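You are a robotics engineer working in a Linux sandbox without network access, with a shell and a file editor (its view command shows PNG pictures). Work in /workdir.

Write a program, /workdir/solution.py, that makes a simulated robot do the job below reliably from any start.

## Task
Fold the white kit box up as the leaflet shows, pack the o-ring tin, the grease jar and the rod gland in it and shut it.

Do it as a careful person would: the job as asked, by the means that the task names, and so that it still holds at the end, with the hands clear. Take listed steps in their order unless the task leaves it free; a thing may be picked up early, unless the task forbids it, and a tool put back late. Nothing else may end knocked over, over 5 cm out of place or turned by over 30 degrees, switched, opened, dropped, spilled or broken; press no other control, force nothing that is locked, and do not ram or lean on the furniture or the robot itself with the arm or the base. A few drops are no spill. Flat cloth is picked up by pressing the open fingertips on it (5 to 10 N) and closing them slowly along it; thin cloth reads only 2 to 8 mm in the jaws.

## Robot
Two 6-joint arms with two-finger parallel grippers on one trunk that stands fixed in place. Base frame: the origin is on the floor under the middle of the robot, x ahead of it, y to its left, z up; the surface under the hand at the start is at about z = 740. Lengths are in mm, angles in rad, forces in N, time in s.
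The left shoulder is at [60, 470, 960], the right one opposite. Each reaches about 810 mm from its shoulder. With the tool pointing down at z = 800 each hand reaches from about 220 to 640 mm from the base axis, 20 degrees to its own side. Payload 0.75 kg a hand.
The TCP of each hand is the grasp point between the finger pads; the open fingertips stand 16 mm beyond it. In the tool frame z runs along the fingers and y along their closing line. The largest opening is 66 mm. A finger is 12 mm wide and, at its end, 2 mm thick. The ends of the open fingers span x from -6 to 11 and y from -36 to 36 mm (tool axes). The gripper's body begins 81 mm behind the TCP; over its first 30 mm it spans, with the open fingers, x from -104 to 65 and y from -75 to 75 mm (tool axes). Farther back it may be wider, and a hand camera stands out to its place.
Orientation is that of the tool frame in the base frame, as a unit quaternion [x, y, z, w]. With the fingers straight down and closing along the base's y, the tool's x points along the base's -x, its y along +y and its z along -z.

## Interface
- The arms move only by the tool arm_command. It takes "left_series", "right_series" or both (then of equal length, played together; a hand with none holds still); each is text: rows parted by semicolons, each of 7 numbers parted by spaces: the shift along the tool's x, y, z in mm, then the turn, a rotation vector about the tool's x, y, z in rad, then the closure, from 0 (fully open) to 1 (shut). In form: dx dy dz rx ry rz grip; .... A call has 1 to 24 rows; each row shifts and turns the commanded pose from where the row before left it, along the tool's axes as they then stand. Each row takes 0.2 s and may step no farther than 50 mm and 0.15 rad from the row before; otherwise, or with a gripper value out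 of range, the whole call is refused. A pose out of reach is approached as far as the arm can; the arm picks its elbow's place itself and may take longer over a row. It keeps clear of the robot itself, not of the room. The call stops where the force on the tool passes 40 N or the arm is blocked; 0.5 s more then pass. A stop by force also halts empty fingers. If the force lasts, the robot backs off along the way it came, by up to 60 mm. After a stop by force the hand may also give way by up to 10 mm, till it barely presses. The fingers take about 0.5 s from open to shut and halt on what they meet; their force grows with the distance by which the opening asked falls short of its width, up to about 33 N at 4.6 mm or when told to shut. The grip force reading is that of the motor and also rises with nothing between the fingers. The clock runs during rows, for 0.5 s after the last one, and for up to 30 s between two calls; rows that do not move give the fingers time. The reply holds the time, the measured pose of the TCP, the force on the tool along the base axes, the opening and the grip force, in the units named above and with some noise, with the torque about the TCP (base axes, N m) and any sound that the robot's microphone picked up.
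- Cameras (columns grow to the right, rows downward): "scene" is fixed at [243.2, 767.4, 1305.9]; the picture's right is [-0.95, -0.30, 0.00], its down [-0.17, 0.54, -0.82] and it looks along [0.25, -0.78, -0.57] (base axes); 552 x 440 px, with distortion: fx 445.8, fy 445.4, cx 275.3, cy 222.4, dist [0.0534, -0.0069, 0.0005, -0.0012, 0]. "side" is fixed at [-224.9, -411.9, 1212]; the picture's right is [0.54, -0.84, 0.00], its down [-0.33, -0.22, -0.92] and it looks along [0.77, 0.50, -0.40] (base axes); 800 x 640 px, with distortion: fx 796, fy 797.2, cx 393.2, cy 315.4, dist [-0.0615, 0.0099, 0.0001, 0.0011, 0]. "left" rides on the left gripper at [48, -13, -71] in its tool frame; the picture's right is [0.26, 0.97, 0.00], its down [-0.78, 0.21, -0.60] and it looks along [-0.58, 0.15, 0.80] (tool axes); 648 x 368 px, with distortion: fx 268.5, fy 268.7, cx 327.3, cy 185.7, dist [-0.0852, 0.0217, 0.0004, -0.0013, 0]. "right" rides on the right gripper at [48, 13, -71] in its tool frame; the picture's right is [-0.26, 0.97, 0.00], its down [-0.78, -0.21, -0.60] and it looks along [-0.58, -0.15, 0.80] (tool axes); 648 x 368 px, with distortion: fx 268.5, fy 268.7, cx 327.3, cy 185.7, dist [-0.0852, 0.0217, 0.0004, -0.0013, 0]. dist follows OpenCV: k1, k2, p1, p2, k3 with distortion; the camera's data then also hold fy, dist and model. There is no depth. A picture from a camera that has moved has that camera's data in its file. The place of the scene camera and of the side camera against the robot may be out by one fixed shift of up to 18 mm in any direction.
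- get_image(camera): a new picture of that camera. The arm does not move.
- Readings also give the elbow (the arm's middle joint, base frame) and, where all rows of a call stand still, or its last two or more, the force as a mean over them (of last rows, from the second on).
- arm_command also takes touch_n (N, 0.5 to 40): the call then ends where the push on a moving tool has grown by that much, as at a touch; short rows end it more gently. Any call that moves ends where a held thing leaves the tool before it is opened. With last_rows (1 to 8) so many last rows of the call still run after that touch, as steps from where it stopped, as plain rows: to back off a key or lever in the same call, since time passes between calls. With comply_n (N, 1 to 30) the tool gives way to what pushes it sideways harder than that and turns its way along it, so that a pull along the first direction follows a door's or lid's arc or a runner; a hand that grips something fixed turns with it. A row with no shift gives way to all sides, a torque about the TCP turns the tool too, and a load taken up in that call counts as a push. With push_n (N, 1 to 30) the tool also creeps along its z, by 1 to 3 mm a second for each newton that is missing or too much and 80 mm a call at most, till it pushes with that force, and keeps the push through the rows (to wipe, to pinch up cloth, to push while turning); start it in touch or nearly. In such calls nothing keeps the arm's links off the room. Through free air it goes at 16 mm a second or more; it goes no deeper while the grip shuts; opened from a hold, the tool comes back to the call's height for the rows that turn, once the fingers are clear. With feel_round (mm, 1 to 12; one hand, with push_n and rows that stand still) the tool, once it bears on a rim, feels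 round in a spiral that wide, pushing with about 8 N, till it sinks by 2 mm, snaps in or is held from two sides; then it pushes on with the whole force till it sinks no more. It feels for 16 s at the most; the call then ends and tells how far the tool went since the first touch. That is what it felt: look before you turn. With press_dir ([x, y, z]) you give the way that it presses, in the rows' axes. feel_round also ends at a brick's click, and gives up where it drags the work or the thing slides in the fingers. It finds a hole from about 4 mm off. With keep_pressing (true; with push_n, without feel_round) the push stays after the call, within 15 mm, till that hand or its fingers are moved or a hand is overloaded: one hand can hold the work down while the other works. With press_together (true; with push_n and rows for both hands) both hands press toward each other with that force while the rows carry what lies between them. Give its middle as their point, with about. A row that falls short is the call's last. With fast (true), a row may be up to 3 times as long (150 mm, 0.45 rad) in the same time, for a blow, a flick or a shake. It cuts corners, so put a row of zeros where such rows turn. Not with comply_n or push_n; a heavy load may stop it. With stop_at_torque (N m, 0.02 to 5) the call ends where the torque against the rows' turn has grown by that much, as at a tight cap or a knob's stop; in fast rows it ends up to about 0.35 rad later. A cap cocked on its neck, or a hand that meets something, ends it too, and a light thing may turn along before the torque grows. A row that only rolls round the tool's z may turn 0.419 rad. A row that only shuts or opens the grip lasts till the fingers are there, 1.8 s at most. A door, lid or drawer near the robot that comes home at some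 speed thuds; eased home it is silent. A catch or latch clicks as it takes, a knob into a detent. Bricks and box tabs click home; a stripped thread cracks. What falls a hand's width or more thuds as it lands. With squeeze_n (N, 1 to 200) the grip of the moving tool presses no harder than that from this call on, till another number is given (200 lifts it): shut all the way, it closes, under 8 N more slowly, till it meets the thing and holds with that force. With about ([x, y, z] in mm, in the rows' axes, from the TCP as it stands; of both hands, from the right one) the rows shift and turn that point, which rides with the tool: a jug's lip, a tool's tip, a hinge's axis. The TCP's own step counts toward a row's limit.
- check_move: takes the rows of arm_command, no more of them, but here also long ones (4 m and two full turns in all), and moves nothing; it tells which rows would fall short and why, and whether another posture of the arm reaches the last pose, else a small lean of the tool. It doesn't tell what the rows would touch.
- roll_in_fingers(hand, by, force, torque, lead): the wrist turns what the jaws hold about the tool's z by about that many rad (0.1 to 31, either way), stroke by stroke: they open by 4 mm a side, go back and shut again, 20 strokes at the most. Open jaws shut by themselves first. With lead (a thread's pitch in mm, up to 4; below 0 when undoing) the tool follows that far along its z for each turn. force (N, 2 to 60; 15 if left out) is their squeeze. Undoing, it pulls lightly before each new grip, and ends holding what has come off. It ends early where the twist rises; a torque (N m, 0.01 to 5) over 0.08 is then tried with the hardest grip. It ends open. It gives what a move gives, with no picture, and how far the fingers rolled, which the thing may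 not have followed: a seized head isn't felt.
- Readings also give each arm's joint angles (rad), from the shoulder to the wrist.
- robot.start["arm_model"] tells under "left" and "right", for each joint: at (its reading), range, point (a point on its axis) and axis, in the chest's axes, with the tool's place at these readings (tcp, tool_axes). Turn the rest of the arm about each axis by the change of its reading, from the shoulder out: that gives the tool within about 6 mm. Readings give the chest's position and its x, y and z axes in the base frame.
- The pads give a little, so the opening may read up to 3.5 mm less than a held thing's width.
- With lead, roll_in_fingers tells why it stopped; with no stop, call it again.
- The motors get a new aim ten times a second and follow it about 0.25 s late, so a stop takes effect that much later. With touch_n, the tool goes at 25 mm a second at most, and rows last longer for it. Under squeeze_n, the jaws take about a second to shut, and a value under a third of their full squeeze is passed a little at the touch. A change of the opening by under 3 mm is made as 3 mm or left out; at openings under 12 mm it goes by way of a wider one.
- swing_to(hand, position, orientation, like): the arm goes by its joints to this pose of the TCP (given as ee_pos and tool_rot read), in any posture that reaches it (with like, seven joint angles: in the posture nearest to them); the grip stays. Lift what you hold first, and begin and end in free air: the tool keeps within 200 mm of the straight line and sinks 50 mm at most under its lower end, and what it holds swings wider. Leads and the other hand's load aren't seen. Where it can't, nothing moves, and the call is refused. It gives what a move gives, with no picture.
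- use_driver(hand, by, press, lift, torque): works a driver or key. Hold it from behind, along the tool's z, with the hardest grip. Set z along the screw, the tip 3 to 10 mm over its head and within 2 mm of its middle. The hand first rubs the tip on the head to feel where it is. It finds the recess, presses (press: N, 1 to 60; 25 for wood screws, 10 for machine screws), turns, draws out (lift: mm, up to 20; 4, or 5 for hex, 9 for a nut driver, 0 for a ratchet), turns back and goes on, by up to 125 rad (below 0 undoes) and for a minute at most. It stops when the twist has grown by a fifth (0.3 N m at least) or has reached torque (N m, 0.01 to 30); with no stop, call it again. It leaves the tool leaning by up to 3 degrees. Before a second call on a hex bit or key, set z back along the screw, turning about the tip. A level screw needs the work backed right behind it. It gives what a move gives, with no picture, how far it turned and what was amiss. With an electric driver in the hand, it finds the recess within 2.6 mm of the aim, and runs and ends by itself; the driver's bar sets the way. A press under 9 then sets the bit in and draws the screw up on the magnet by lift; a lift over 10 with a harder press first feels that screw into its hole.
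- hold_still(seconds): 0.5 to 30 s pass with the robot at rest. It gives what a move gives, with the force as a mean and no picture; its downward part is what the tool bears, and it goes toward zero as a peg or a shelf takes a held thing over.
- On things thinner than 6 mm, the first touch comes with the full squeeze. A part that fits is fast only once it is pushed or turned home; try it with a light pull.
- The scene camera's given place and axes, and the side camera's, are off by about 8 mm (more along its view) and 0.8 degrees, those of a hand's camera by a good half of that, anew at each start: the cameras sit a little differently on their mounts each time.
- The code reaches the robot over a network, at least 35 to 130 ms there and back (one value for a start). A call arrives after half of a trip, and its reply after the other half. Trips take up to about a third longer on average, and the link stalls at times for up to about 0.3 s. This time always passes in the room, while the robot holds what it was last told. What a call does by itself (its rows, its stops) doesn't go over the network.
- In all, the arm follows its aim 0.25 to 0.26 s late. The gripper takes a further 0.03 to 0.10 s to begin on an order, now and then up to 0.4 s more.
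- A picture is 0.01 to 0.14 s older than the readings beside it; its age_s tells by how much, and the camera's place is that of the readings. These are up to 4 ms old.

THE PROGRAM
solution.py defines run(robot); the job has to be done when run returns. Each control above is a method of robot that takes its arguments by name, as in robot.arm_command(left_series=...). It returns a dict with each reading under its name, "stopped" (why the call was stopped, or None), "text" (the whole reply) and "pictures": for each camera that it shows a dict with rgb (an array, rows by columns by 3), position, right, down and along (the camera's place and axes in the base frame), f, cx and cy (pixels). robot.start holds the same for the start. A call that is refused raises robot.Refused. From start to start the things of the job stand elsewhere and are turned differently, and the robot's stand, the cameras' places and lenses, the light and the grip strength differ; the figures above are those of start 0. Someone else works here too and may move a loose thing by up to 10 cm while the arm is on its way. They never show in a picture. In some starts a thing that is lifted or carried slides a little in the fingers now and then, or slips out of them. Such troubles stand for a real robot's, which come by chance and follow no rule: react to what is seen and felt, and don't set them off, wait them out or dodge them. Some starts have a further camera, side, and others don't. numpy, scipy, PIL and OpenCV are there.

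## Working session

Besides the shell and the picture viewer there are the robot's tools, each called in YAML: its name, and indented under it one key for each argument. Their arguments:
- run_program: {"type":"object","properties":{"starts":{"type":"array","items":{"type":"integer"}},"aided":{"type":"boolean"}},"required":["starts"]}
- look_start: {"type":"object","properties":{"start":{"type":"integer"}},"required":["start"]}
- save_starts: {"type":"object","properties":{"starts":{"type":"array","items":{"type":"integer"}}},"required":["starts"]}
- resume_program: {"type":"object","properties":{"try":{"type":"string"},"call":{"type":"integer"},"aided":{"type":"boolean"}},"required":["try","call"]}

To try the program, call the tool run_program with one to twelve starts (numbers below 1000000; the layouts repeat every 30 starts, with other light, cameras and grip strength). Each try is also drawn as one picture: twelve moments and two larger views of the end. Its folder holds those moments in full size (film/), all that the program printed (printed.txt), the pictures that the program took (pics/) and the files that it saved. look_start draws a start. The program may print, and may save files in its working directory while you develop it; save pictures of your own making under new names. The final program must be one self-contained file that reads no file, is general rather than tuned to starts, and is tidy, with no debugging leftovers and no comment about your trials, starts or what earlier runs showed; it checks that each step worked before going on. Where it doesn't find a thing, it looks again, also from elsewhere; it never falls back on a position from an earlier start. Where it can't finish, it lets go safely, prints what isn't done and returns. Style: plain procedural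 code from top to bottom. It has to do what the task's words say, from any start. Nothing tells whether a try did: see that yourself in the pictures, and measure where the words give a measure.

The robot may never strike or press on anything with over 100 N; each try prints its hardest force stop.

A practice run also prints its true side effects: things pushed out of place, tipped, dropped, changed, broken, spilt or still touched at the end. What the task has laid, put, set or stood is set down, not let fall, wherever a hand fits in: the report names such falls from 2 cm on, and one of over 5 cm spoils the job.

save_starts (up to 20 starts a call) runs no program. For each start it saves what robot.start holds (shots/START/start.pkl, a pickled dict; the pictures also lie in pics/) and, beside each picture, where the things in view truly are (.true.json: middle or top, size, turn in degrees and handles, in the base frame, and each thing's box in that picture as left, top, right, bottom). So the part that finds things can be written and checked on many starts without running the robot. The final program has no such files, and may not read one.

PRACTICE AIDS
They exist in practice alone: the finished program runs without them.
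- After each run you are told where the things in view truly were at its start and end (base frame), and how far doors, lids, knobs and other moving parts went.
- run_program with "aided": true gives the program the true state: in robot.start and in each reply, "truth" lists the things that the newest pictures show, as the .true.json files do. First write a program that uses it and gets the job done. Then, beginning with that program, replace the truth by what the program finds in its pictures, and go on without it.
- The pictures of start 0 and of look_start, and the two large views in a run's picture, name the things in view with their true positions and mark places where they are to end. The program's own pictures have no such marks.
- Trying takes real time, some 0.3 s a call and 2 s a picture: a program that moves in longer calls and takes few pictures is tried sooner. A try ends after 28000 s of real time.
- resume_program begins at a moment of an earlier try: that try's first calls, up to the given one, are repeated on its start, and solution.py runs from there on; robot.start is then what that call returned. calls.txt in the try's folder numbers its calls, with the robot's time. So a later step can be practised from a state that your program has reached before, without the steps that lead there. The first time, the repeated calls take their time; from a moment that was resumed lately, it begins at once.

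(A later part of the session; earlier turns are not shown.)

```bash
cd /workdir; cat dev/ops.py dev/do.py dev/do2.py dev/do3.py
```

```text
def tip_pose(R,p,side=0,op=0):
    """tool pose with the lowest corner of a fingertip at height p[2], its inner edge over p[:2]"""
    c=np.array([[x,y,0] for x in(-4.9,4.9) for y in((-2.1,2.1) if side==0 else (0,2.1*side))])@R.T
    return H(R,np.asarray(p,float)-[0,0,c[:,2].min()]-R@[2.8,side*op/2,16.07])
def seg(keys,step=6):
    """keys: (T,g,F) -> rows"""
    out=[keys[0]]
    for (A,ga,Fa),(B,gb,Fb) in zip(keys,keys[1:]):
        L=line(A,B,step,.08); n=len(L)
        out+=[(T,ga+(gb-ga)*(i+1)/n,np.array(Fa)+(np.array(Fb)-Fa)*(i+1)/n) for i,T in enumerate(L)]
    return out
Z3=np.zeros(3)
class Flap:
    def __init__(s,hinge,out,ahead,tilt):
        s.o=np.array([*hinge,0.]); s.n=np.array([*out,0.]); s.a=np.array([*ahead,0.]); s.tilt=tilt
    def ori(s,lean):
        R=turn(np.cross(UP,s.n),lean)@turn(np.cross(s.a,UP),s.tilt); return R@frame(-UP,np.cross(UP,s.a))
    def tip(s,r,z,lean):
        return tip_pose(s.ori(lean),s.o+s.n*r+UP*z,np.sign(np.cross(UP,s.a)@s.n),66)
    def polar(s,r,t,lean,along=0,across=0,z0=0):
        t=np.radians(t); u=s.n*np.cos(t)+UP*np.sin(t); v=-s.n*np.sin(t)+UP*np.cos(t)
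        return s.tip(r*np.cos(t),z0+r*np.sin(t),lean),0.,-along*u+across*v
    def pick(s,w,top=40,push=6,lift=2):
        P=seg([(s.tip(w+8,12,5),0.,Z3),(s.tip(w+8,0,5),0.,Z3)],4)+[(s.tip(w+x,0,5),0.,-2*UP) for x in(8,5,2,0)]
        P+=[s.polar(w,0,5,f*push) for f in(.5,1,1)]+[s.polar(w,t,5,push,lift) for t in np.linspace(0,top,9)[1:]]
        return P+seg([P[-1],(s.tip(w+14,w*np.sin(np.radians(top)),5),0.,Z3),(s.tip(w+14,12,12),0.,Z3)],10)[1:]
    def fold(s,w,end,force):
        r=w*.72; k=[(s.tip(w+14,12,12),0.,Z3),(s.tip(w+10,2,12),0.,Z3),(s.tip(w-2,2,12),0.,Z3),(s.tip(w*.75,w*.28,12),0.,-3*s.n),(s.tip(w*.4,w*.5,12),0.,-3*s.n)]
        k+=[s.polar(r,t,12+max(0,t-90)*.2,0,force*t/end,2.7) for t in np.linspace(90,end,4)]
        return seg(k)
    def leave(s,w,last):
        return seg([last,(s.tip(0,w*.8,15),0.,Z3),(s.tip(22,w*.8,10),0.,Z3),(s.tip(22,w+25,5),0.,Z3)],12)
def hold_pose(h,B,p,tilt,az=None,roll=0):
    if az is None: az=azim(h,app(B,[*p,0]))-np.degrees(np.arctan2(B[1,0],B[0,0]))
    return tip_pose(ori(az,tilt,roll),[*p,CARD])
def ear_path(s,e,tilt,end=135):
    """s: side, e: end; the inner finger sweeps the ear round its crease, then both pinch it to the side"""
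    a=np.array([0,-e,0.]); R=turn(np.cross(a,UP),tilt)@frame(-UP,np.cross(UP,a)); side=-s*np.sign(np.cross(UP,a)[0])
    x0=96.5+6; z=28
    def at(u,v,op,z=z): return tip_pose(R,[s*(x0-u),e*(83.3+v),z],side,op),1-op/66,Z3
    k=[at(-32,40,66,75),at(-32,40,66),at(0,38,66),at(25,27,66),at(38,5,66),at(40,-15,66),at(38,-30,50),at(30,-34,33)]
    return seg(k,8)
def hold2(h,p,tilt,away):
    """closing axis along y, leaning back along y, housing toward x*away"""
    a=np.array([0,1. if h=='right' else -1.,0])
    return tip_pose(turn(np.cross(a,UP),tilt)@frame(-UP,[0,away,0]),[*p,CARD])
def world(P): B=boxT(); return [(B@T,g,B[:3,:3]@F) for T,g,F in P]
def lifted(T,dz): return H(np.eye(3),[0,0,dz])@T
def other(h): return 'left' if h=='right' else 'right'
def ready(h): return H(ori(-40 if h=='left' else 40,10),[340,290 if h=='left' else -260,940])
def approach(h,T,g,dz=None):
    z=max(T[2,3]+20,TABLE+120); travel(h,lifted(T,z-T[2,3]),g); move(h,T,step=20)
def retreat(h):
    T=goal(h); move(h,lifted(T,max(15,TABLE+120-T[2,3])),step=20); travel(h,ready(h))
def press(h,Tb,f=20):
    T=boxT()@Tb; approach(h,lifted(T,10),1.)
    play({h:[(lifted(T,z),1.,Z3) for z in(6,3,0)]+[(T,1.,-f*k*UP) for k in(.2,.5,1)]},'press')
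def hold3(p,ry,rx,rz): return tip_pose(Ry(ry)@Rx(rx)@Rz(rz)@DOWN,[*p,CARD])
def see(tag=''): look(tag,('scene','side')); truebox()
def place(x,y,yaw,pr,pl):
    a=S.x[24:27].copy(); b=np.array([np.radians(yaw),x,y]); n=int(max(np.linalg.norm(b[1:]-a[1:])/10,abs(b[0]-a[0])*25))+2
    Bs=[H(Rz(np.degrees(v[0])),[*v[1:],TABLE]) for v in np.linspace(a,b,n)]; P={}
    for h,p in(('right',pr),('left',pl)):
        for tilt in range(0,55,5):
            Ts=[tip_pose(ori(azim(h,app(B,[*p,0])),tilt),app(B,[*p,CARD])) for B in Bs]
            if max(ik(h,T)[1] for T in Ts)<520: break
        press(h,inv(Bs[0])@Ts[0],8); P[h]=[(T,1.,-8*UP) for T in Ts]
    play(P,'drag')
    for h in HANDS: retreat(h)
    see('placed')
def crease(h,f,w,Th,end=138,force=5,**k):
    press(other(h),Th); P=world(f.pick(w,**k)); approach(h,P[0][0],0.); play({h:P},'pick'); see('picked')
    P=f.fold(w,end,force); play({h:world(P)},'fold'); S.robot.hold_still(seconds=5); S.calls+=1; look('held',('side',h))
    play({h:world(f.leave(w,P[-1]))}); retreat(h); retreat(other(h)); see('creased')
def ear(s,e):
    h='left' if e>0 else 'right'; press(other(h),hold2(other(h),(-s*10,-e*25),20,-s),15)
    P=world(ear_path(s,e,30 if s>0 else 15)); approach(h,P[0][0],0.); k=len(P)*2//3
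    play({h:P[:k]},'sweep'); look('swept',('side',h)); play({h:P[k:]},'pinch'); S.robot.hold_still(seconds=4); S.calls+=1; look('held',('side',h))
    play({h:[(P[-1][0],0.)]*3}); retreat(h); retreat(other(h)); see('ear')
def offset(h,p=(2.8,0,16)): return boxT()[:3,:3].T@(app(tool(h),p)-app(goal(h),p))
def act(h,P,tag='',brace=0.):
    """rows in the box frame; the other hand keeps pressing and leans against the push"""
    P=world(P); paths={h:P}
    if brace: o=other(h); paths[o]=[(goal(o),S.grip[o],-S.press*UP-brace*F*[1,1,0]) for _,_,F in P]
    return play(paths,tag,still=(other(h),))
def press(h,Tb,f=20):
    T=boxT()@Tb; approach(h,lifted(T,10),1.); S.press=f
    play({h:[(lifted(T,z),1.,Z3) for z in(6,3,0)]+[(T,1.,-f*k*UP) for k in(.2,.5,1)]},'press')
class Flap:
    def __init__(s,hinge,out,ahead,tilt,w,skew=4):
        s.o=np.array([*hinge,0.]); s.n=np.array([*out,0.]); s.a=np.array([*ahead,0.]); s.tilt=tilt; s.w=w
        s.side=np.sign(np.cross(UP,s.a)@s.n); s.skew=skew
    def ori(s,lean):
        return Rz(s.skew*s.side)@turn(np.cross(UP,s.n),lean)@turn(np.cross(s.a,UP),s.tilt)@frame(-UP,np.cross(UP,s.a))
    def at(s,r,z,lean,F=Z3,op=66):
        R=s.ori(lean); c=np.array([[x,s.side*op/2,16.07] for x in(-2.1,7.7)])@R.T
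        return H(R,s.o+s.n*r+UP*z-c[c[:,2].argmin()]),1-op/66,F
    def polar(s,r,t,lean,along=0,across=0,z0=0,op=66):
        t=np.radians(t); u=s.n*np.cos(t)+UP*np.sin(t); v=-s.n*np.sin(t)+UP*np.cos(t)
        return s.at(r*np.cos(t),z0+r*np.sin(t),lean,-along*u+across*v,op)
def pick(h,f,top=40,push=8,lift=2):
    w=f.w; L=6; approach(h,boxT()@f.at(w+9,12,L)[0],0.)
    act(h,[f.at(w+9,z,L) for z in(8,4,1,0)]+[f.at(w+9,0,L,-k*UP) for k in(3,6)],'down')
    act(h,[f.at(w+x,0,L,-6*UP-3*f.n) for x in(7,4,2,0)]+[f.at(w,0,L,-5*UP-k*f.n) for k in(7,10,10)],'edge',.4)
    e=offset(h); w+=e@f.n; z=e[2]; log('   edge at',e@f.n,z)
    P=[f.polar(w,0,L,push,k,z) for k in(-3,-1)]+[f.polar(w,t,L,push,lift*min(1,t/15),z) for t in(1,3,6,10,15,20,25,30,35,top)]
    act(h,P+seg([P[-1],f.at(w+14,w*np.sin(np.radians(top)),L),f.at(w+14,12,12)],10)[1:],'pick',.6)
def fold(h,f,end=138,force=5,op=30):
    w=f.w; r=w*.72
    k=[f.at(w+14,12,12),f.at(w+10,1,12),f.at(w-2,1,12),f.at(w*.75,w*.28,12,-3*f.n),f.at(w*.4,w*.5,12,-3*f.n,(op+66)/2)]
    k+=[f.polar(r,t,12+max(0,t-90)*.2,0,force*t/end,2.7,op) for t in np.linspace(90,end,4)]
    act(h,seg(k),'fold',.6); S.robot.hold_still(seconds=5); S.calls+=1; look('held',('side',h))
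    act(h,seg([k[-1],f.at(0,w*.8,15,Z3,op),f.at(18,w*.8,10,Z3,op+10),f.at(18,w+25,5,Z3,op+10)],12),'leave',.6)
def crease(h,f,Th,end=138,force=5,**k):
    press(other(h),Th); pick(h,f,**k); see('picked'); fold(h,f,end,force); retreat(h); retreat(other(h)); see('creased')
def ready(h): return H(ori(-40 if h=='left' else 40,10),[300,400 if h=='left' else -300,960])
def wait(t): S.r=S.robot.hold_still(seconds=t); S.calls+=1
def tipin(h,f):
    op=S.r[h+'_opening']; p=app(inv(boxT())@tool(h),[[x,f.side*op/2,16.07] for x in(-2.1,7.7)]); p=p[p[:,2].argmin()]-f.o
    return p@f.n,p[2]
def probe(h,f,name,tag):
    snap('side'); r,z=tipin(h,f); b=S.truth['white kit box']
    log('   *',tag,'tip r %.1f z %.1f R %.1f ang %.1f'%(r,z,np.hypot(r,z),np.degrees(np.arctan2(z,r))),'flap',S.truth[name]['now'],b['centre'],b['yaw'],b['tilt'])
def pick(h,f,push=6,lift=2.5,top=48):
    w=f.w; L=8; approach(h,boxT()@f.at(w+9,12,L)[0],0.)
    act(h,[f.at(w+9,z,L) for z in(8,4,1,0)]+[f.at(w+9,0,L,-k*UP) for k in(2,4)]+[f.at(w+x,0,L,-4*UP-3*f.n) for x in(7,4,2,0)]+[f.at(w,0,L,-3*UP-k*f.n) for k in(6,8,8)],'edge',.3)
    w,z=tipin(h,f)
    act(h,[f.polar(w,0,L,push,k,z) for k in(-2,0)]+[f.polar(w,t,L,push,lift*min(1,t/15),z) for t in np.r_[np.array([.3,1,2.5,5])*53/w,np.linspace(9*53/w,top,int(w/6.5))]],'lift',.3); wait(2); look('lifted',('side',))
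    r,z=tipin(h,f); log('   picked w %.1f R %.1f ang %.1f'%(w,np.hypot(r,z),np.degrees(np.arctan2(z,r))))
    act(h,seg([f.polar(w,top,L,push/2),f.at(w+10,w*.6,L),f.at(w+10,12,12)],10),'off',.3)
def fold(h,f,name,end=138,force=5,op=30):
    w=f.w; r=w*.72
    k=[f.at(w+10,12,12),f.at(w+6,3,12),f.at(w*.88,3,12),f.at(w*.75,w*.3,12,-2*f.n),f.at(w*.4,w*.5,12,-3*f.n,(op+66)/2)]
    k+=[f.polar(r,t,12+max(0,t-90)*.2,0,force*t/end,2.7,op) for t in np.linspace(90,end,4)]
    act(h,seg(k),'fold',.3); wait(5); probe(h,f,name,'held')
    act(h,seg([k[-1],f.at(0,w*.8,15,Z3,op),f.at(18,w*.8,10,Z3,op+10),f.at(18,w+25,5,Z3,op+10)],12),'leave',.3)
def crease(h,f,name,Th,**k):
    press(other(h),Th,16); pick(h,f); fold(h,f,name,**k); retreat(h); retreat(other(h)); see('creased')
def ear(s,e):
    h='left' if e>0 else 'right'; press(other(h),hold2(other(h),(-s*10,-e*25),20,-s),12)
    P=ear_path(s,e,30 if s>0 else 15); approach(h,boxT()@P[0][0],0.); k=len(P)*2//3
    act(h,P[:k],'sweep',.3); look('swept',('side',h)); act(h,P[k:],'pinch',.3); wait(4); look('held',('side',h))
    act(h,[(P[-1][0],0.,Z3)]*3); retreat(h); retreat(other(h)); see('ear')
def ear_pose(s,e,t,flip,side=86,tilt=10,r=38,depth=9):
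    n=('right' if s>0 else 'left'); m=n+(' back ear' if e>0 else ' front ear')
    z=Rz(s*e*tilt)@[-s,0,0]; R=frame(z,UP*flip)
    return panel_frames({n+' side':side,m:t})[m]@H(R,np.array([s*(147.5-depth),e*(83.3+r),CARD/2])-R@[2.8,0,0])
def place(x,y,yaw,pr,pl):
    a=S.x[24:27].copy(); b=np.array([np.radians(yaw),x,y]); n=int(max(np.linalg.norm(b[1:]-a[1:])/10,abs(b[0]-a[0])*25))+3
    Bs=[H(Rz(np.degrees(v[0])),[*v[1:],TABLE]) for v in np.linspace(a,b,n)]; P={}
    for h,p in(('right',pr),('left',pl)):
        for tilt in range(0,55,5):
            Ts=[tip_pose(ori(azim(h,app(B,[*p,0])),tilt),app(B,[*p,CARD])) for B in Bs]
            if max(ik(h,T)[1] for T in Ts)<500: break
        d=app(Bs[-1],[*p,0])-app(Bs[0],[*p,0]); F=-8*UP+3*d/(np.linalg.norm(d)+2)
        press(h,inv(Bs[0])@Ts[0],8); P[h]=[(T,1.,F) for T in Ts]+[(Ts[-1],1.,F),(Ts[-1],1.,-6*UP)]
    play(P,'drag')
    for h in HANDS: retreat(h)
    see('placed')
def ear(s,e,end=142):
    h='left' if e>0 else 'right'; o=other(h); press(o,hold_pose(o,boxT(),(0,-170 if e>0 else 200),10),12)
    at=lambda t,g:(ear_pose(s,e,t,-e,tilt=0),g,Z3); T=boxT()@at(0,.5)[0]
    approach(h,lifted(T,40),.4); move(h,T,step=12,tag='down'); act(h,[at(0,g) for g in(.7,1,1,1)],'grip'); look('gripped',('side',))
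    act(h,[at(t,1.) for t in np.linspace(0,end,20)],'turn'); wait(4); look('held',('side',h))
    act(h,[at(t,1.) for t in np.linspace(end,83,9)],'back'); act(h,[at(83,.6)]*3,'open'); retreat(h); retreat(o); see('ear'); look('',('left','right'))
def front():
    h='right'; f=Flap((0,-86.6),(0,-1),(1,0),12,112); w=f.w
    press('left',hold2('left',(0,40),30,1),16); pick(h,f,push=7,lift=1.6,top=50); look('picked',('side',))
    if S.truth['front wall']['now']<3: raise SystemExit
    k=[f.at(w+10,12,12),f.at(w+4,5,15),f.at(w-14,5,20),f.at(w-22,28,20),f.at(68,45,20,-1*f.n),f.at(30,45,12,-2*f.n),f.at(0,45,6,-3*f.n)]
    act(h,seg(k,8),'stand',.3); wait(2); look('stood',('side',h))
    act(h,seg([k[-1],f.at(45,45,12),f.at(80,75,12),f.at(80,125,12),f.at(160,125,20),f.at(160,45,20)],15),'leave',.3); look('left',('side',h)); save('stood')
def roll():
    h='right'; f=Flap((0,-86.6),(0,-1),(1,0),12,112,0)
    def at(r,z,lean,op,F=Z3): R=f.ori(lean); return H(R,f.o+f.n*r+UP*z-R@[2.8,-f.side*op/2,16.07]),1-op/66,F
    k=[at(98,68,20,66),at(20,66,15,66,-2*f.n),at(-15,66,8,66,-4*f.n),at(-32,58,4,55,-3*f.n-4*UP)]
    act(h,seg(k,8),'over',.3); look('over',('side',h))
    k=[k[-1],at(-36,46,2,42,-6*UP),at(-34,34,0,38,-5*UP),at(-26,25,0,30,-4*UP)]
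    act(h,seg(k,4),'down',.3); look('down',('side',h))
    k=[k[-1],at(-16,20,0,19),at(-7,18,0,7),at(-3.5,18,0,0)]
    act(h,seg(k,3)+[k[-1]]*3,'pinch'); wait(2); look('pinched',('side',h))
    act(h,[at(-16,18,0,25)]*3,'open'); retreat(h); retreat('left'); see('rolled'); look('',HANDS)
```

```bash
cd /workdir; cat dev/do4.py dev/do5.py; for i in 18 19 20 21 22 23; do echo "--- e$i"; cat dev/e$i.py; done
```

```text
def uv(a): a=np.radians(a); return np.array([np.cos(a),np.sin(a)])
def break_inner(fw0=47):
    h='right'; f=Flap((0,-86.6),(0,-1),(1,0),12,112,0)
    def at(fw,iw,s,g,pull=0):
        R=f.ori(90-fw-iw); r,z=59.8*uv(fw)+s*uv(fw+iw); a,b=pull*uv(fw)
        return H(R,f.o+f.n*r+UP*(z+1.35)-R@[2.8,0,0]),g,f.n*a+UP*b
    act(h,seg([(inv(boxT())@goal(h),S.grip[h],Z3),at(fw0,0,90,.3),at(fw0,0,30,.3)],15)+[at(fw0,0,30,g) for g in(.6,1,1,1)],'grip'); look('gripped',('side',))
    for a,b in((0,.4),(.4,1)):
        act(h,[at(fw0+(22-fw0)*t,98*t,30,1.,4) for t in np.linspace(a,b,9)],'bend',.3); look('bent',('side',))
    wait(3); look('held',('side',))
    act(h,[at(22+(45-22)*t,98-43*t,30,1.) for t in np.linspace(0,1,6)]+[at(45,55,30,.4)]*3+seg([at(45,55,30,.4),at(45,55,90,.4)],15),'let go'); look('broken',('side','scene'))
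def roll():
    h='right'; f=Flap((0,-86.6),(0,-1),(1,0),12,112,0)
    def at(r,z,lean,op,F=Z3): R=f.ori(lean); return H(R,f.o+f.n*r+UP*z-R@[2.8,-f.side*op/2,16.07]),1-op/66,F
    act(h,seg([(inv(boxT())@goal(h),S.grip[h],Z3),at(60,115,20,66),at(60,80,20,66)],20),'to')
    k=[at(60,80,20,66),at(20,80,18,66,-1*f.n),at(-15,74,10,66,-2*f.n-UP),at(-33,62,4,55,-1*f.n-3*UP)]
    act(h,seg(k,8),'over',.3); look('over',('side',h))
    k=[k[-1],at(-36,50,2,45,-3*UP),at(-34,36,0,42,-3*UP),at(-28,25,0,34,-2*UP)]
    act(h,seg(k,4),'down',.3); look('down',('side',h)); save('down')
    k=[k[-1],at(-16,20,0,19),at(-7,18,0,7),at(-3.5,18,0,0)]
    act(h,seg(k,3)+[k[-1]]*3,'pinch'); wait(2); look('pinched',('side',h))
    act(h,[at(-16,18,0,25)]*3,'open'); look('opened',('side',h)); retreat(h); retreat('left'); see('rolled'); look('',HANDS)
def here(h): return inv(boxT())@goal(h),S.grip[h],Z3
def roll():
    h='right'; f=Flap((0,-86.6),(0,-1),(1,0),12,112,0)
    def at(r,z,lean,op,F=Z3): R=f.ori(lean); return H(R,f.o+f.n*r+UP*z-R@[2.8,-f.side*op/2,16.07]),1-op/66,F
    act(h,seg([here(h),at(60,115,20,66),at(60,80,20,66)],20),'to')
    k=[at(60,80,20,66),at(20,80,20,66,-1*f.n),at(-15,74,20,66,-2*f.n-UP),at(-31,62,22,60,-1*f.n-2*UP),at(-32,56,22,48,-2*UP),at(-32,51,20,42,-3*UP)]
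    act(h,seg(k,6),'over',.3); look('over',('side',))
    k=[k[-1],at(-29,40,12,35,-3*UP),at(-22,28,5,26,-2*UP)]
    act(h,seg(k,3),'down',.3); look('down',('side',h)); save('down')
    k=[k[-1],at(-14,22,0,17),at(-7,20,0,7),at(-3.5,20,0,0)]
    act(h,seg(k,3)+[k[-1]]*3,'pinch'); wait(2); look('pinched',('side',h)); save('pinched')
    act(h,[at(-16,20,0,25)]*3,'open'); look('opened',('side',h))
def fold(h,f,name,end=138,force=5,op=30,over=0):
    w=f.w; r=w*.74
    k=[f.at(w+10,12,12),f.at(w+6,3,12),f.at(w*.88,3,12),f.at(w*.75,w*.3,12,-2*f.n),f.at(w*.4,w*.5,12,-3*f.n,(op+66)/2)]
    k+=[f.polar(r,t,12+max(0,t-90)*.2,0,force*t/end,2.7,op) for t in np.linspace(90,end,4)]
    P=seg(k)
    if over:
        for u in np.linspace(0,1,6)[1:]: T,g,F=f.polar(r,end+(152-end)*u,22,0,force,2.7,op); P.append((T,g,F-u*over*UP))
        k.append(P[-1])
    act(h,P,'fold',.3); wait(2); probe(h,f,name,'held'); wait(2); probe(h,f,name,'held'); angles()
    act(h,seg([k[-1],f.at(-w*.4,w*.65,18,Z3,op),f.at(0,w*.8,15,Z3,op),f.at(18,w*.8,10,Z3,op+10),f.at(18,w+25,5,Z3,op+10)],12),'leave',.3)
def ear(s,e,end=142,t0=-15,side=88):
    h='left' if e>0 else 'right'; o=other(h); press(o,hold_pose(o,boxT(),(0,-170 if e>0 else 200),10),12)
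    at=lambda t,g:(ear_pose(s,e,t,-e,side,tilt=0),g,Z3); T=boxT()@at(t0,.5)[0]
    approach(h,lifted(T,40),.3); move(h,T,step=12,tag='down'); act(h,[at(t0,g) for g in(.7,1,1,1)],'grip')
    act(h,[at(t,1.) for t in np.linspace(t0,end,20)],'turn'); wait(2); look('held',('side',))
    act(h,[at(t,1.) for t in np.linspace(end,83,9)],'back'); act(h,[at(83,.6)]*3,'open'); retreat(h); retreat(o); see('ear')
def tip_tray(s,e,top=40):
    h='left' if e>0 else 'right'; p=np.array([0,86.6*e,1.35])
    def at(a,g,F=Z3): R=Rx(-e*a); return H(R,p-R@p)@ear_pose(s,e,86,-e,88,tilt=0,r=34,depth=16),g,F
    T=boxT()@at(0,1)[0]; approach(h,lifted(T,45),.5); move(h,T,step=12,tag='down'); act(h,[at(0,g) for g in(.7,1,1,1)],'grip')
    act(h,[at(a,1.,-2*UP) for a in np.linspace(0,top,12)],'tilt'); wait(1); look('tilted',('side','scene'))
    act(h,[at(a,1.) for a in np.linspace(top,0,10)]+[at(0,.5)]*3,'back'); retreat(h); see('tipped')
def front():
    h='right'; f=Flap((0,-86.6),(0,-1),(1,0),12,112); w=f.w
    press('left',hold2('left',(0,40),30,1),14); approach(h,boxT()@f.at(w+10,12,12)[0],0.)
    k=[f.at(w+10,12,12),f.at(w+4,6,15),f.at(w-14,6,20),f.at(w-22,28,20),f.at(68,45,20,-1*f.n),f.at(30,45,12,-2*f.n),f.at(0,45,6,-3*f.n)]
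    act(h,seg(k,8),'stand',.3); wait(1); look('stood',('side',h))
    act(h,seg([k[-1],f.at(45,45,12),f.at(80,75,12),f.at(80,125,12),f.at(160,125,20)],15),'leave',.3); look('left',('side',h)); save('stood')
def crease(h,f,name,Th,push=6,**k):
    press(other(h),Th,16); pick(h,f,push); fold(h,f,name,**k); retreat(h); retreat(other(h)); see('creased')
def clamp():
    h='right'; f=Flap((0,-86.6),(0,-1),(1,0),12,112,0)
    def at(r,z,lean,op,F=Z3): R=f.ori(lean); return H(R,f.o+f.n*r+UP*z-R@[2.8,-f.side*op/2,16.07]),1-op/66,F
    k=[at(-24,28,0,28),at(-31,24,0,35),at(-31,12,0,35,-2*UP)]
    act(h,seg(k,3)+[k[-1]]*2,'lower'); look('low',('side',h))
    k=[k[-1],at(-22,10,0,26,-2*UP),at(-14,9,0,17,-2*UP)]
    act(h,seg(k,2)+[k[-1]]*2,'pinch'); look('half',('side',h))
    k=[k[-1],at(-7,9,0,7),at(-3.5,9,0,0)]
    act(h,seg(k,2)+[k[-1]]*3,'pinch'); wait(2); look('pinched',('side',h)); save('pinched')
    act(h,[at(-16,9,0,25)]*3,'open'); look('opened',('side',h))
def jaws(h,g,n=3,**kw):
    S.r=S.robot.arm_command(**{h+'_series':txt([[0]*6+[g]]*n)},**kw); S.calls+=1; S.grip[h]=g
    log('   >>',[l for l in S.r['text'].split('\n') if not l.startswith(('left_','right_','time_s','chest','left joints','right joints','truth','stops so far'))],S.r[h+'_opening'],S.r[h+'_grip_force'])
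def flank(x,y,z,tilt=66):
    R=Rx(-tilt)@DOWN; s=-np.sign(R[2,1])
    return H(R,np.array([x,y,z])-R@[2.8,7*s,4])
def clamp_pose(x,z,y=-83.2,tilt=0): R=Ry(-tilt)@DOWN; return H(R,np.array([x,y,z])-R@[2.8,0,16.07])
def angles(tag=''):
    b=S.truth['white kit box']
    log('   [%s] #%d'%(tag,S.calls),b['centre'],b['yaw'],b['tilt'],' '.join(('%s=%.1f' if 'side' in n else '%s=%.0f')%(''.join(w[0] for w in n.split()),S.truth[n]['now']) for n in PANELS if n in S.fresh and abs(S.truth[n].get('now',0))>1.5)); S.fresh=set()
def tipof(h): return app(tool(h),[2.8,0,16])
def press(h,Tb,f=20):
    T=boxT()@Tb; approach(h,lifted(T,10),1.); S.press=f
    play({h:[(lifted(T,z),1.,Z3) for z in(6,3,0)]+[(T,1.,-f*k*UP) for k in(.2,.5,1,1)]},'press'); S.anchor=tipof(h)
def follow(h):
    p=tipof(h); S.x[25:27]+=(p-S.anchor)[:2]; S.anchor=p
def fold(h,f,name,end=132,force=4,op=30,over=0):
    w=f.w; r=w*.76; o=other(h); follow(o)
    k=[f.at(w+10,12,12),f.at(w+6,2.5,12),f.at(w*.88,2.5,12),f.at(w*.75,w*.3,12,-2*f.n),f.at(w*.4,w*.5,12,-3*f.n,(op+66)/2)]
    k+=[f.polar(r,t,12+max(0,t-90)*.2,0,force*t/end,2.7,op) for t in np.linspace(90,end,4)]
    act(h,seg(k),'fold',.5)
    if over:
        follow(o); P=[]
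        for u in np.linspace(0,1,7): T,g,F=f.polar(r,end+(150-end)*u,21,0,0,2.7,op); P.append((T,g,-(force+u*over)*UP))
        act(h,P,'overfold',.5); k.append(P[-1])
    wait(4); probe(h,f,name,'held'); angles()
    act(h,seg([k[-1],f.at(-w*.4,w*.65,18,Z3,op),f.at(0,w*.8,15,Z3,op),f.at(18,w*.8,10,Z3,op+10),f.at(18,w+25,5,Z3,op+10)],12),'leave',.3)
def ear(s,e,end=157,t0=-20,side=89):
    h='left' if e>0 else 'right'; o=other(h); press(o,hold_pose(o,boxT(),(0,-170 if e>0 else 200),10),12)
    at=lambda t,g:(ear_pose(s,e,t,-e,side,tilt=0,r=45,depth=4),g,Z3); T=boxT()@at(t0,.5)[0]
    approach(h,lifted(T,40),.2); move(h,T,step=12,tag='down'); act(h,[at(t0,g) for g in(.7,1,1,1)],'grip')
    act(h,[at(t,1.) for t in np.linspace(t0,end,22)],'turn'); wait(4); look('held',('side',))
    act(h,[at(t,1.) for t in np.linspace(end,90,9)],'back'); act(h,[at(90,.6)]*3,'open'); retreat(h); retreat(o); see('ear')
def break_top(fw0=47):
    h='right'; f=Flap((0,-86.6),(0,-1),(1,0),12,112,0)
    def at(fw,wt,s,g,pull=0):
        R=f.ori(90-fw-wt); r,z=52.9*uv(fw)+s*uv(fw+wt); a,b=pull*uv(fw)
        return H(R,f.o+f.n*r+UP*(z+1.35)-R@[2.8,0,0]),g,f.n*a+UP*b
    act(h,seg([here(h),at(fw0,0,97,.3),at(fw0,0,37,.3)],15)+[at(fw0,0,37,g) for g in(.6,1,1,1)],'grip'); look('gripped',('side',))
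    act(h,[at(fw0+(70-fw0)*t,0,37,1.,-12*t) for t in(.25,.5,.75,1)]+[at(70,42*t,37,1.,-12) for t in np.linspace(0,1,8)],'bend',.3); look('bent',('side',))
    act(h,[at(70-45*t,42+55*t,37,1.,-12+9*t) for t in np.linspace(0,1,9)],'bend',.3); wait(3); look('held',('side',))
    act(h,[at(25+(43-25)*t,97-47*t,37,1.) for t in np.linspace(0,1,6)]+[at(43,50,37,.4)]*3+seg([at(43,50,37,.4),at(43,50,97,.4)],15),'let go'); look('broken',('side','scene'))
def roll():
    h='right'; f=Flap((0,-86.6),(0,-1),(1,0),12,112,0)
    def at(r,z,lean,op,F=Z3): R=f.ori(lean); return H(R,f.o+f.n*r+UP*z-R@[2.8,-f.side*op/2,16.07]),1-op/66,F
    act(h,seg([here(h),at(70,115,20,66),at(70,78,20,66)],20),'to'); follow('left')
    k=[at(70,78,20,66),at(20,78,20,66,-1*f.n),at(-15,72,20,66,-2*f.n-UP),at(-38,60,22,64,-1*f.n-2*UP)]
    act(h,seg(k,6),'over',.3); look('over',('side',))
    k=[k[-1],at(-43,50,20,57,-3*UP),at(-41,36,12,49,-4*UP)]
    act(h,seg(k,3),'down',.3); look('down',('side',h)); save('down')
    k=[k[-1],at(-33,24,5,38,-4*UP),at(-22,16,0,25,-3*UP)]
    act(h,seg(k,3)+[k[-1]]*2,'down'); look('low',('side',h)); retreat('left'); save('low')
    jaws(h,1.); look('shut',('side',h)); jaws(h,.55); look('open',('side',))
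def resync():
    for h in HANDS: S.dir[h]=S.dir[h]*0; S.cmd[h]=felt_cmd(h); S.goal[h]=tool(h); S.trust[h]=0
def about(p,R): p=np.array(p,float); return H(R,p-R@p)
def edge_grip(ang,name,p,toward,flip):
    R=frame([*toward,0],UP*flip); return panel_frames(ang)[name]@H(R,np.array([*p,CARD/2])-R@[2.8,0,0])
def wall_grip(x,z,tilt,flip=0): R=Ry(-tilt)@Rz(180*flip)@DOWN; return H(R,np.array([x,-83.2,z])-R@[2.8,0,16.07])
def tip_path(angs,x=-30,tilt=15,flip=0): return [(about([0,86.6,1.35],Rx(-a))@wall_grip(x,18,tilt,flip),1.,Z3) for a in angs]
def wing_pose(s,t,bw,flip,tilt=25,r=33,y=272):
    n=('right' if s>0 else 'left')+' lid wing'; a=np.radians(tilt)
    return edge_grip({'back wall':bw,n:t},n,(s*(91.5+r),y),(-s*np.sin(a),-np.cos(a)),flip)
def flap_pose(t,bw,flip,x=0,tilt=0): a=np.radians(tilt); return edge_grip({'back wall':bw,'lid flap':t},'lid flap',(x,333),(np.sin(a),-np.cos(a)),flip)
TRAY={n:90 for n in PANELS if 'side' in n or 'ear' in n or n in('front wall','wall top','inner wall')}
def grip_wall(h,x,tilt):
    T=boxT()@wall_grip(x,18,tilt); approach(h,lifted(T,55),.4); move(h,T,step=14,tag='down'); jaws(h,1.)
def back_up(top=90):
    h='left'; grip_wall(h,-30,15)
    act(h,[(T,g,-1.5*UP) for T,g,F in tip_path(np.linspace(0,top,24))],'tip'); wait(3); look('tipped',('side','scene'))
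    act(h,tip_path(np.linspace(top,0,22)),'back'); jaws(h,.5); move(h,lifted(goal(h),70)); see('back')
def back_off(T,d): return T@H(np.eye(3),[0,0,-d])
def bend(h,pose,end,rest):
    T=boxT()@pose(0); travel(h,back_off(T,60),.3); move(h,T,step=12,tag='in'); jaws(h,1.); look('gripped',('side',))
    act(h,[(pose(t),1.,Z3) for t in np.linspace(0,end,int(end/6))],'turn'); wait(4); look('held',('side','scene'))
    act(h,[(pose(t),1.,Z3) for t in np.linspace(end,rest,10)],'back'); jaws(h,.6); move(h,back_off(goal(h),90),step=20); look('bent',('side','scene'))
_play=play
def play(paths,tag='',still=(),**kw):
    if not _play(paths,tag,still,**kw) and 'held thing' not in str(S.r['stopped']): look('abort'); raise SystemExit
    return True
def carry(x,y,yaw,h='right'):
    G=inv(boxT())@goal(h); B=H(Rz(yaw),[x,y,TABLE]); move(h,[lifted(goal(h),3),lifted(B@G,3),B@G],step=12,tag='carry',extra=1); S.x[24:27]=np.radians(yaw),x,y
def back_up(top=90):
    h='left'; grip_wall(h,-15,8)
    act(h,[(T,g,-2*UP) for T,g,F in tip_path(np.linspace(0,top,24),-15,8)],'tip'); wait(3); look('tipped',('side','scene'))
    act(h,tip_path(np.linspace(top,0,22),-15,8),'back'); jaws(h,.5); move(h,lifted(goal(h),70)); see('back')
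def pinch_flap(h,bw):
    F=panel_frames({'back wall':bw})['lid']; a=np.radians(10); R=frame([np.sin(a),-np.cos(a),0],-UP)
    def at(y,z,op): return F@H(R,np.array([0,y,z-op/2])-R@[2.8,0,16.07]),1-op/66,Z3
    k=[at(345,29,48),at(301,30,48),at(286,27,42),at(274,21,32),at(268,14,20)]
    T=boxT()@k[0][0]; travel(h,back_off(T,40),k[0][1]); move(h,T,step=15)
    act(h,seg(k,5),'sweep'); look('swept',('side','scene')); jaws(h,1.); wait(4); look('pinched',('side','scene'))
    jaws(h,.1); act(h,seg([at(268,32,60),at(345,32,60),at(375,32,60)],15),'leave'); look('flap',('side','scene'))
def lid_tip(bw,l,y,lean,off=0):
    p=app(panel_frames({'back wall':bw,'lid':l})['lid'],[0,y,-off]); R=Rx(-lean)@Rz(90)@DOWN
    return H(R,p-R@[2.8,0,16.07])
def shut(bw):
    h='left'; P=[(lid_tip(b,0,270,l,3),1.,Z3) for b,l in zip(np.linspace(bw,90,12),np.linspace(75,45,12))]
    T=boxT()@lid_tip(bw-12,0,270,80,3); travel(h,back_off(T,90),1.); move(h,T,step=15)
    act(h,P,'raise'); look('raised',('side','scene'))
    act(h,[(lid_tip(90,l,270,45-l*.2,2),1.,Z3) for l in np.linspace(0,35,8)],'over'); look('over',('side','scene')); save('over')
    act(h,[(lid_tip(90,l,270,45-l*.2,1),1.,Z3) for l in np.linspace(35,55,5)],'over'); look('55',('side','scene'))
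    jaws('right',.6); move('right',boxT()@H(np.eye(3),[0,-10,60])@inv(boxT())@goal('right'),step=15); retreat('right'); look('free',('side','scene'))
    act(h,[(lid_tip(90,l,270,45-l*.2,0),1.,Z3) for l in np.linspace(55,78,7)],'down'); look('78',('side','scene'))
    act(h,[(lid_tip(90,l,270,45-l*.2,0),1.,-(l-78)*.6*UP) for l in np.linspace(78,90,7)],'down'); wait(3); look('90',('side','scene'))
    retreat(h); see('shut')
def lid_tip(bw,l,y,lean,off=0):
    p=app(panel_frames({'back wall':bw,'lid':l})['lid'],[0,y,-off]); R=Rx(-lean)@Rz(-90)@DOWN
    return H(R,p-R@[2.8,0,16.07])
def shut(bw):
    h='left'; P=[(lid_tip(b,0,272,l,3),1.,Z3) for b,l in zip(np.linspace(bw,90,14),np.linspace(72,45,14))]
    T=boxT()@lid_tip(bw-7,0,272,74,3); travel(h,back_off(T,55),1.); move(h,T,step=15)
    act(h,P,'raise'); look('raised',('side','scene'))
    act(h,[(lid_tip(90,l,272,45-l*.2,2),1.,Z3) for l in np.linspace(0,27,7)],'over'); look('over',('side','scene')); save('over')
    jaws('right',.65); move('right',lifted(goal('right'),42),step=15); move('right',boxT()@H(np.eye(3),[0,-120,10])@inv(boxT())@goal('right'),step=20); retreat('right'); look('free',('side','scene'))
    act(h,[(lid_tip(90,l,272,45-l*.2,1),1.,Z3) for l in np.linspace(27,55,8)],'over'); look('55',('side','scene'))
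    act(h,[(lid_tip(90,l,272,45-l*.2,0),1.,Z3) for l in np.linspace(55,78,7)],'down'); look('78',('side','scene'))
    act(h,[(lid_tip(90,l,272,45-l*.2,0),1.,-(l-78)*.6*UP) for l in np.linspace(78,90,7)],'down'); wait(3); look('90',('side','scene'))
    retreat(h); see('shut')
def flap_at(bw,t,hand,op,F=Z3,r=27):
    L=panel_frames({'back wall':bw})['lid']; R=Rx(hand)@frame([0,-1,0],-UP); p=np.array([0,301,1.35])+Rx(t)@[0,r,-1.35]
    return L@H(R,p-R@[2.8,max(op,2.7)/2,16.07]),1-op/66,np.array(F,float)
def tuck_flap(bw):
    h='left'; T=boxT()@flap_at(bw,-7,-7,0)[0]; travel(h,back_off(T,50),.3); move(h,T,step=12,tag='in'); jaws(h,1.)
    act(h,[flap_at(bw*max(0,1-t/100),t,t,0) for t in np.linspace(0,132,23)],'turn'); look('turned',('side','scene')); save('turned')
    F=np.array([0,-2.5,-4]); act(h,[flap_at(0,132,132,op,F*k) for op,k in((8,.5),(14,1),(14,1))],'open'); look('opened',('side','scene'))
    act(h,[flap_at(0,132+14*u,132-54*u,14+18*min(1,2*u),F) for u in np.linspace(0,1,10)],'pivot'); look('pivoted',('side','scene'))
    act(h,[flap_at(0,146+28*u,78,32,F*(1-u)-12*u*UP) for u in np.linspace(0,1,9)],'press'); wait(4); look('pressed',('side','scene'))
    act(h,[flap_at(b,t,78,32,Z3,r) for b,t,r in((0,165,27),(0,150,28),(0,130,30),(0,110,32),(0,90,34),(4,70,38),(8,55,48),(12,45,70),(20,45,100))],'leave'); look('flap',('side','scene'))
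--- e18
def run(robot):
    init(robot)
    try:
        load('/workdir/runs/008_start26/cal.pkl'); travel('left',ready('left')); travel('right',ready('right')); see()
        place(435,40,0,(0,-120),(0,200))
        crease('right',Flap((-96.5,-20),(-1,0),(0,1),20,53),'left side',hold3((35,10),-10,-36,115),8,over=12); save('near')
        place(345,30,0,(0,-120),(0,200)); save('placed')
        crease('left',Flap((96.5,40),(1,0),(0,-1),38,53),'right side',hold3((-35,10),-11,34,17),8,over=10); save('sides')
        for s,e in((-1,1),(1,1),(1,-1),(-1,-1)): ear(s,e)
        save('ears'); tip_tray(-1,-1); save('tipped'); front(); break_top(); save('broken'); roll()
    finally: dump()
--- e19
def run(robot):
    init(robot)
    try:
        load('/workdir/runs/032_start26/sides.pkl')
        for s,e in((-1,1),(1,1),(1,-1),(-1,-1)): ear(s,e,t0=-10)
        save('ears'); tip_tray(-1,-1); save('tipped'); front(); break_top(); save('broken'); roll()
    finally: dump()
--- e20
def fine(tag):
    snap('side'); t=S.truth; log('   *',tag,[(''.join(w[0] for w in n.split()),t[n]['now']) for n in('front wall','wall top','inner wall')],'sum %.1f'%sum(t[n]['now'] for n in('front wall','wall top','inner wall')),t['white kit box']['centre'],t['white kit box']['tilt'],S.r['right_opening'],S.r['right_grip_force'],app(inv(boxT()),tipof('right')))
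def run(robot):
    init(robot)
    try:
        load('/workdir/runs/033_start26/low.pkl'); h='right'; f=Flap((0,-86.6),(0,-1),(1,0),12,112,0)
        def at(r,z,lean,op,F=Z3): R=f.ori(lean); return H(R,f.o+f.n*r+UP*z-R@[2.8,-f.side*op/2,16.07]),1-op/66,F
        k=[here(h),at(-30,14,0,33,-2*UP),at(-31,5,0,34,-3*UP)]
        act(h,seg(k,3)+[k[-1]]*2,'lower'); fine('lower')
        T=at(-14,5,0,25)[0]; act(h,[(T,.62,Z3)]*3); fine('half')
        jaws(h,1.,6); fine('shut')
        p=app(T,[2.8,0,16])
        for a in(3,6,9):
            R=Rx(a); act(h,[(H(R,p-R@p+UP*a*.3)@T,1.,Z3)]*3,'rock'); jaws(h,1.,3); fine('rock %d'%a)
            if S.r[h+'_opening']<11: break
        act(h,[(H(np.eye(3),[0,-8,0])@T,1.,Z3)]*3,'back'); fine('back'); look('',('right',))
        jaws(h,.6); fine('open')
    finally: dump()
--- e21
def fine(tag):
    snap('left'); t=S.truth; log('   *',tag,[(''.join(w[0] for w in n.split()),t[n]['now']) for n in('front wall','wall top','inner wall')],'sum %.1f'%sum(t[n]['now'] for n in('front wall','wall top','inner wall')),t['white kit box']['centre'],t['white kit box']['tilt'],S.r['right_opening'],S.r['right_grip_force'],app(inv(boxT()),tipof('right')))
def run(robot):
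    init(robot)
    try:
        load('/workdir/runs/033_start26/low.pkl'); h='right'; f=Flap((0,-86.6),(0,-1),(1,0),12,112,0)
        def at(r,z,lean,op,F=Z3): R=f.ori(lean); return H(R,f.o+f.n*r+UP*z-R@[2.8,-f.side*op/2,16.07]),1-op/66,F
        k=[here(h),at(-30,14,0,33,-2*UP),at(-31,5,0,34,-3*UP)]
        act(h,seg(k,3)+[k[-1]]*2,'lower')
        approach('left',boxT()@H(Ry(32)@Rx(-37)@Rz(-172)@DOWN,[43,-19,55]),0.); fine('lower'); save('lower')
        for op in(28,24,20,16,12.5,9):
            act(h,[at(2-op,5,0,op)]*4); fine(op)
        jaws(h,1.,6); fine('shut'); 
        for op in(6,9,12,15,18):
            jaws(h,1-op/66,4); fine('open %d'%op)
    finally: dump()
--- e22
def run(robot):
    init(robot)
    try:
        load('/workdir/runs/037_start26/back.pkl')
        bw=S.truth['back wall']['now']-1
        travel('left',H(ori(-90,30),[380,330,1000])); grip_wall('right',0,12); save('held')
        bend('left',lambda t:wing_pose(1,t,bw,1,4,37,272),152,86); save('wing1')
        bw=S.truth['back wall']['now']-1; travel('left',H(ori(-90,40),[400,350,980]))
        bend('left',lambda t:wing_pose(-1,t,bw,-1,4,37,272),152,86); save('wing2')
        bw=S.truth['back wall']['now']-1
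        bend('left',lambda t:flap_pose(t,bw,-1,0,10),122,68); save('flap')
    finally: dump()
--- e23
def run(robot):
    init(robot)
    try:
        load('/workdir/runs/040_start26/pinched.pkl'); jaws('right',.5); retreat('right'); back_up(92); save('back2')
        bw=S.truth['back wall']['now']; assert bw>25; travel('left',H(ori(-90,30),[400,380,1000])); grip_wall('right',0,12); save('held'); shut(bw-2)
    finally: dump()
```

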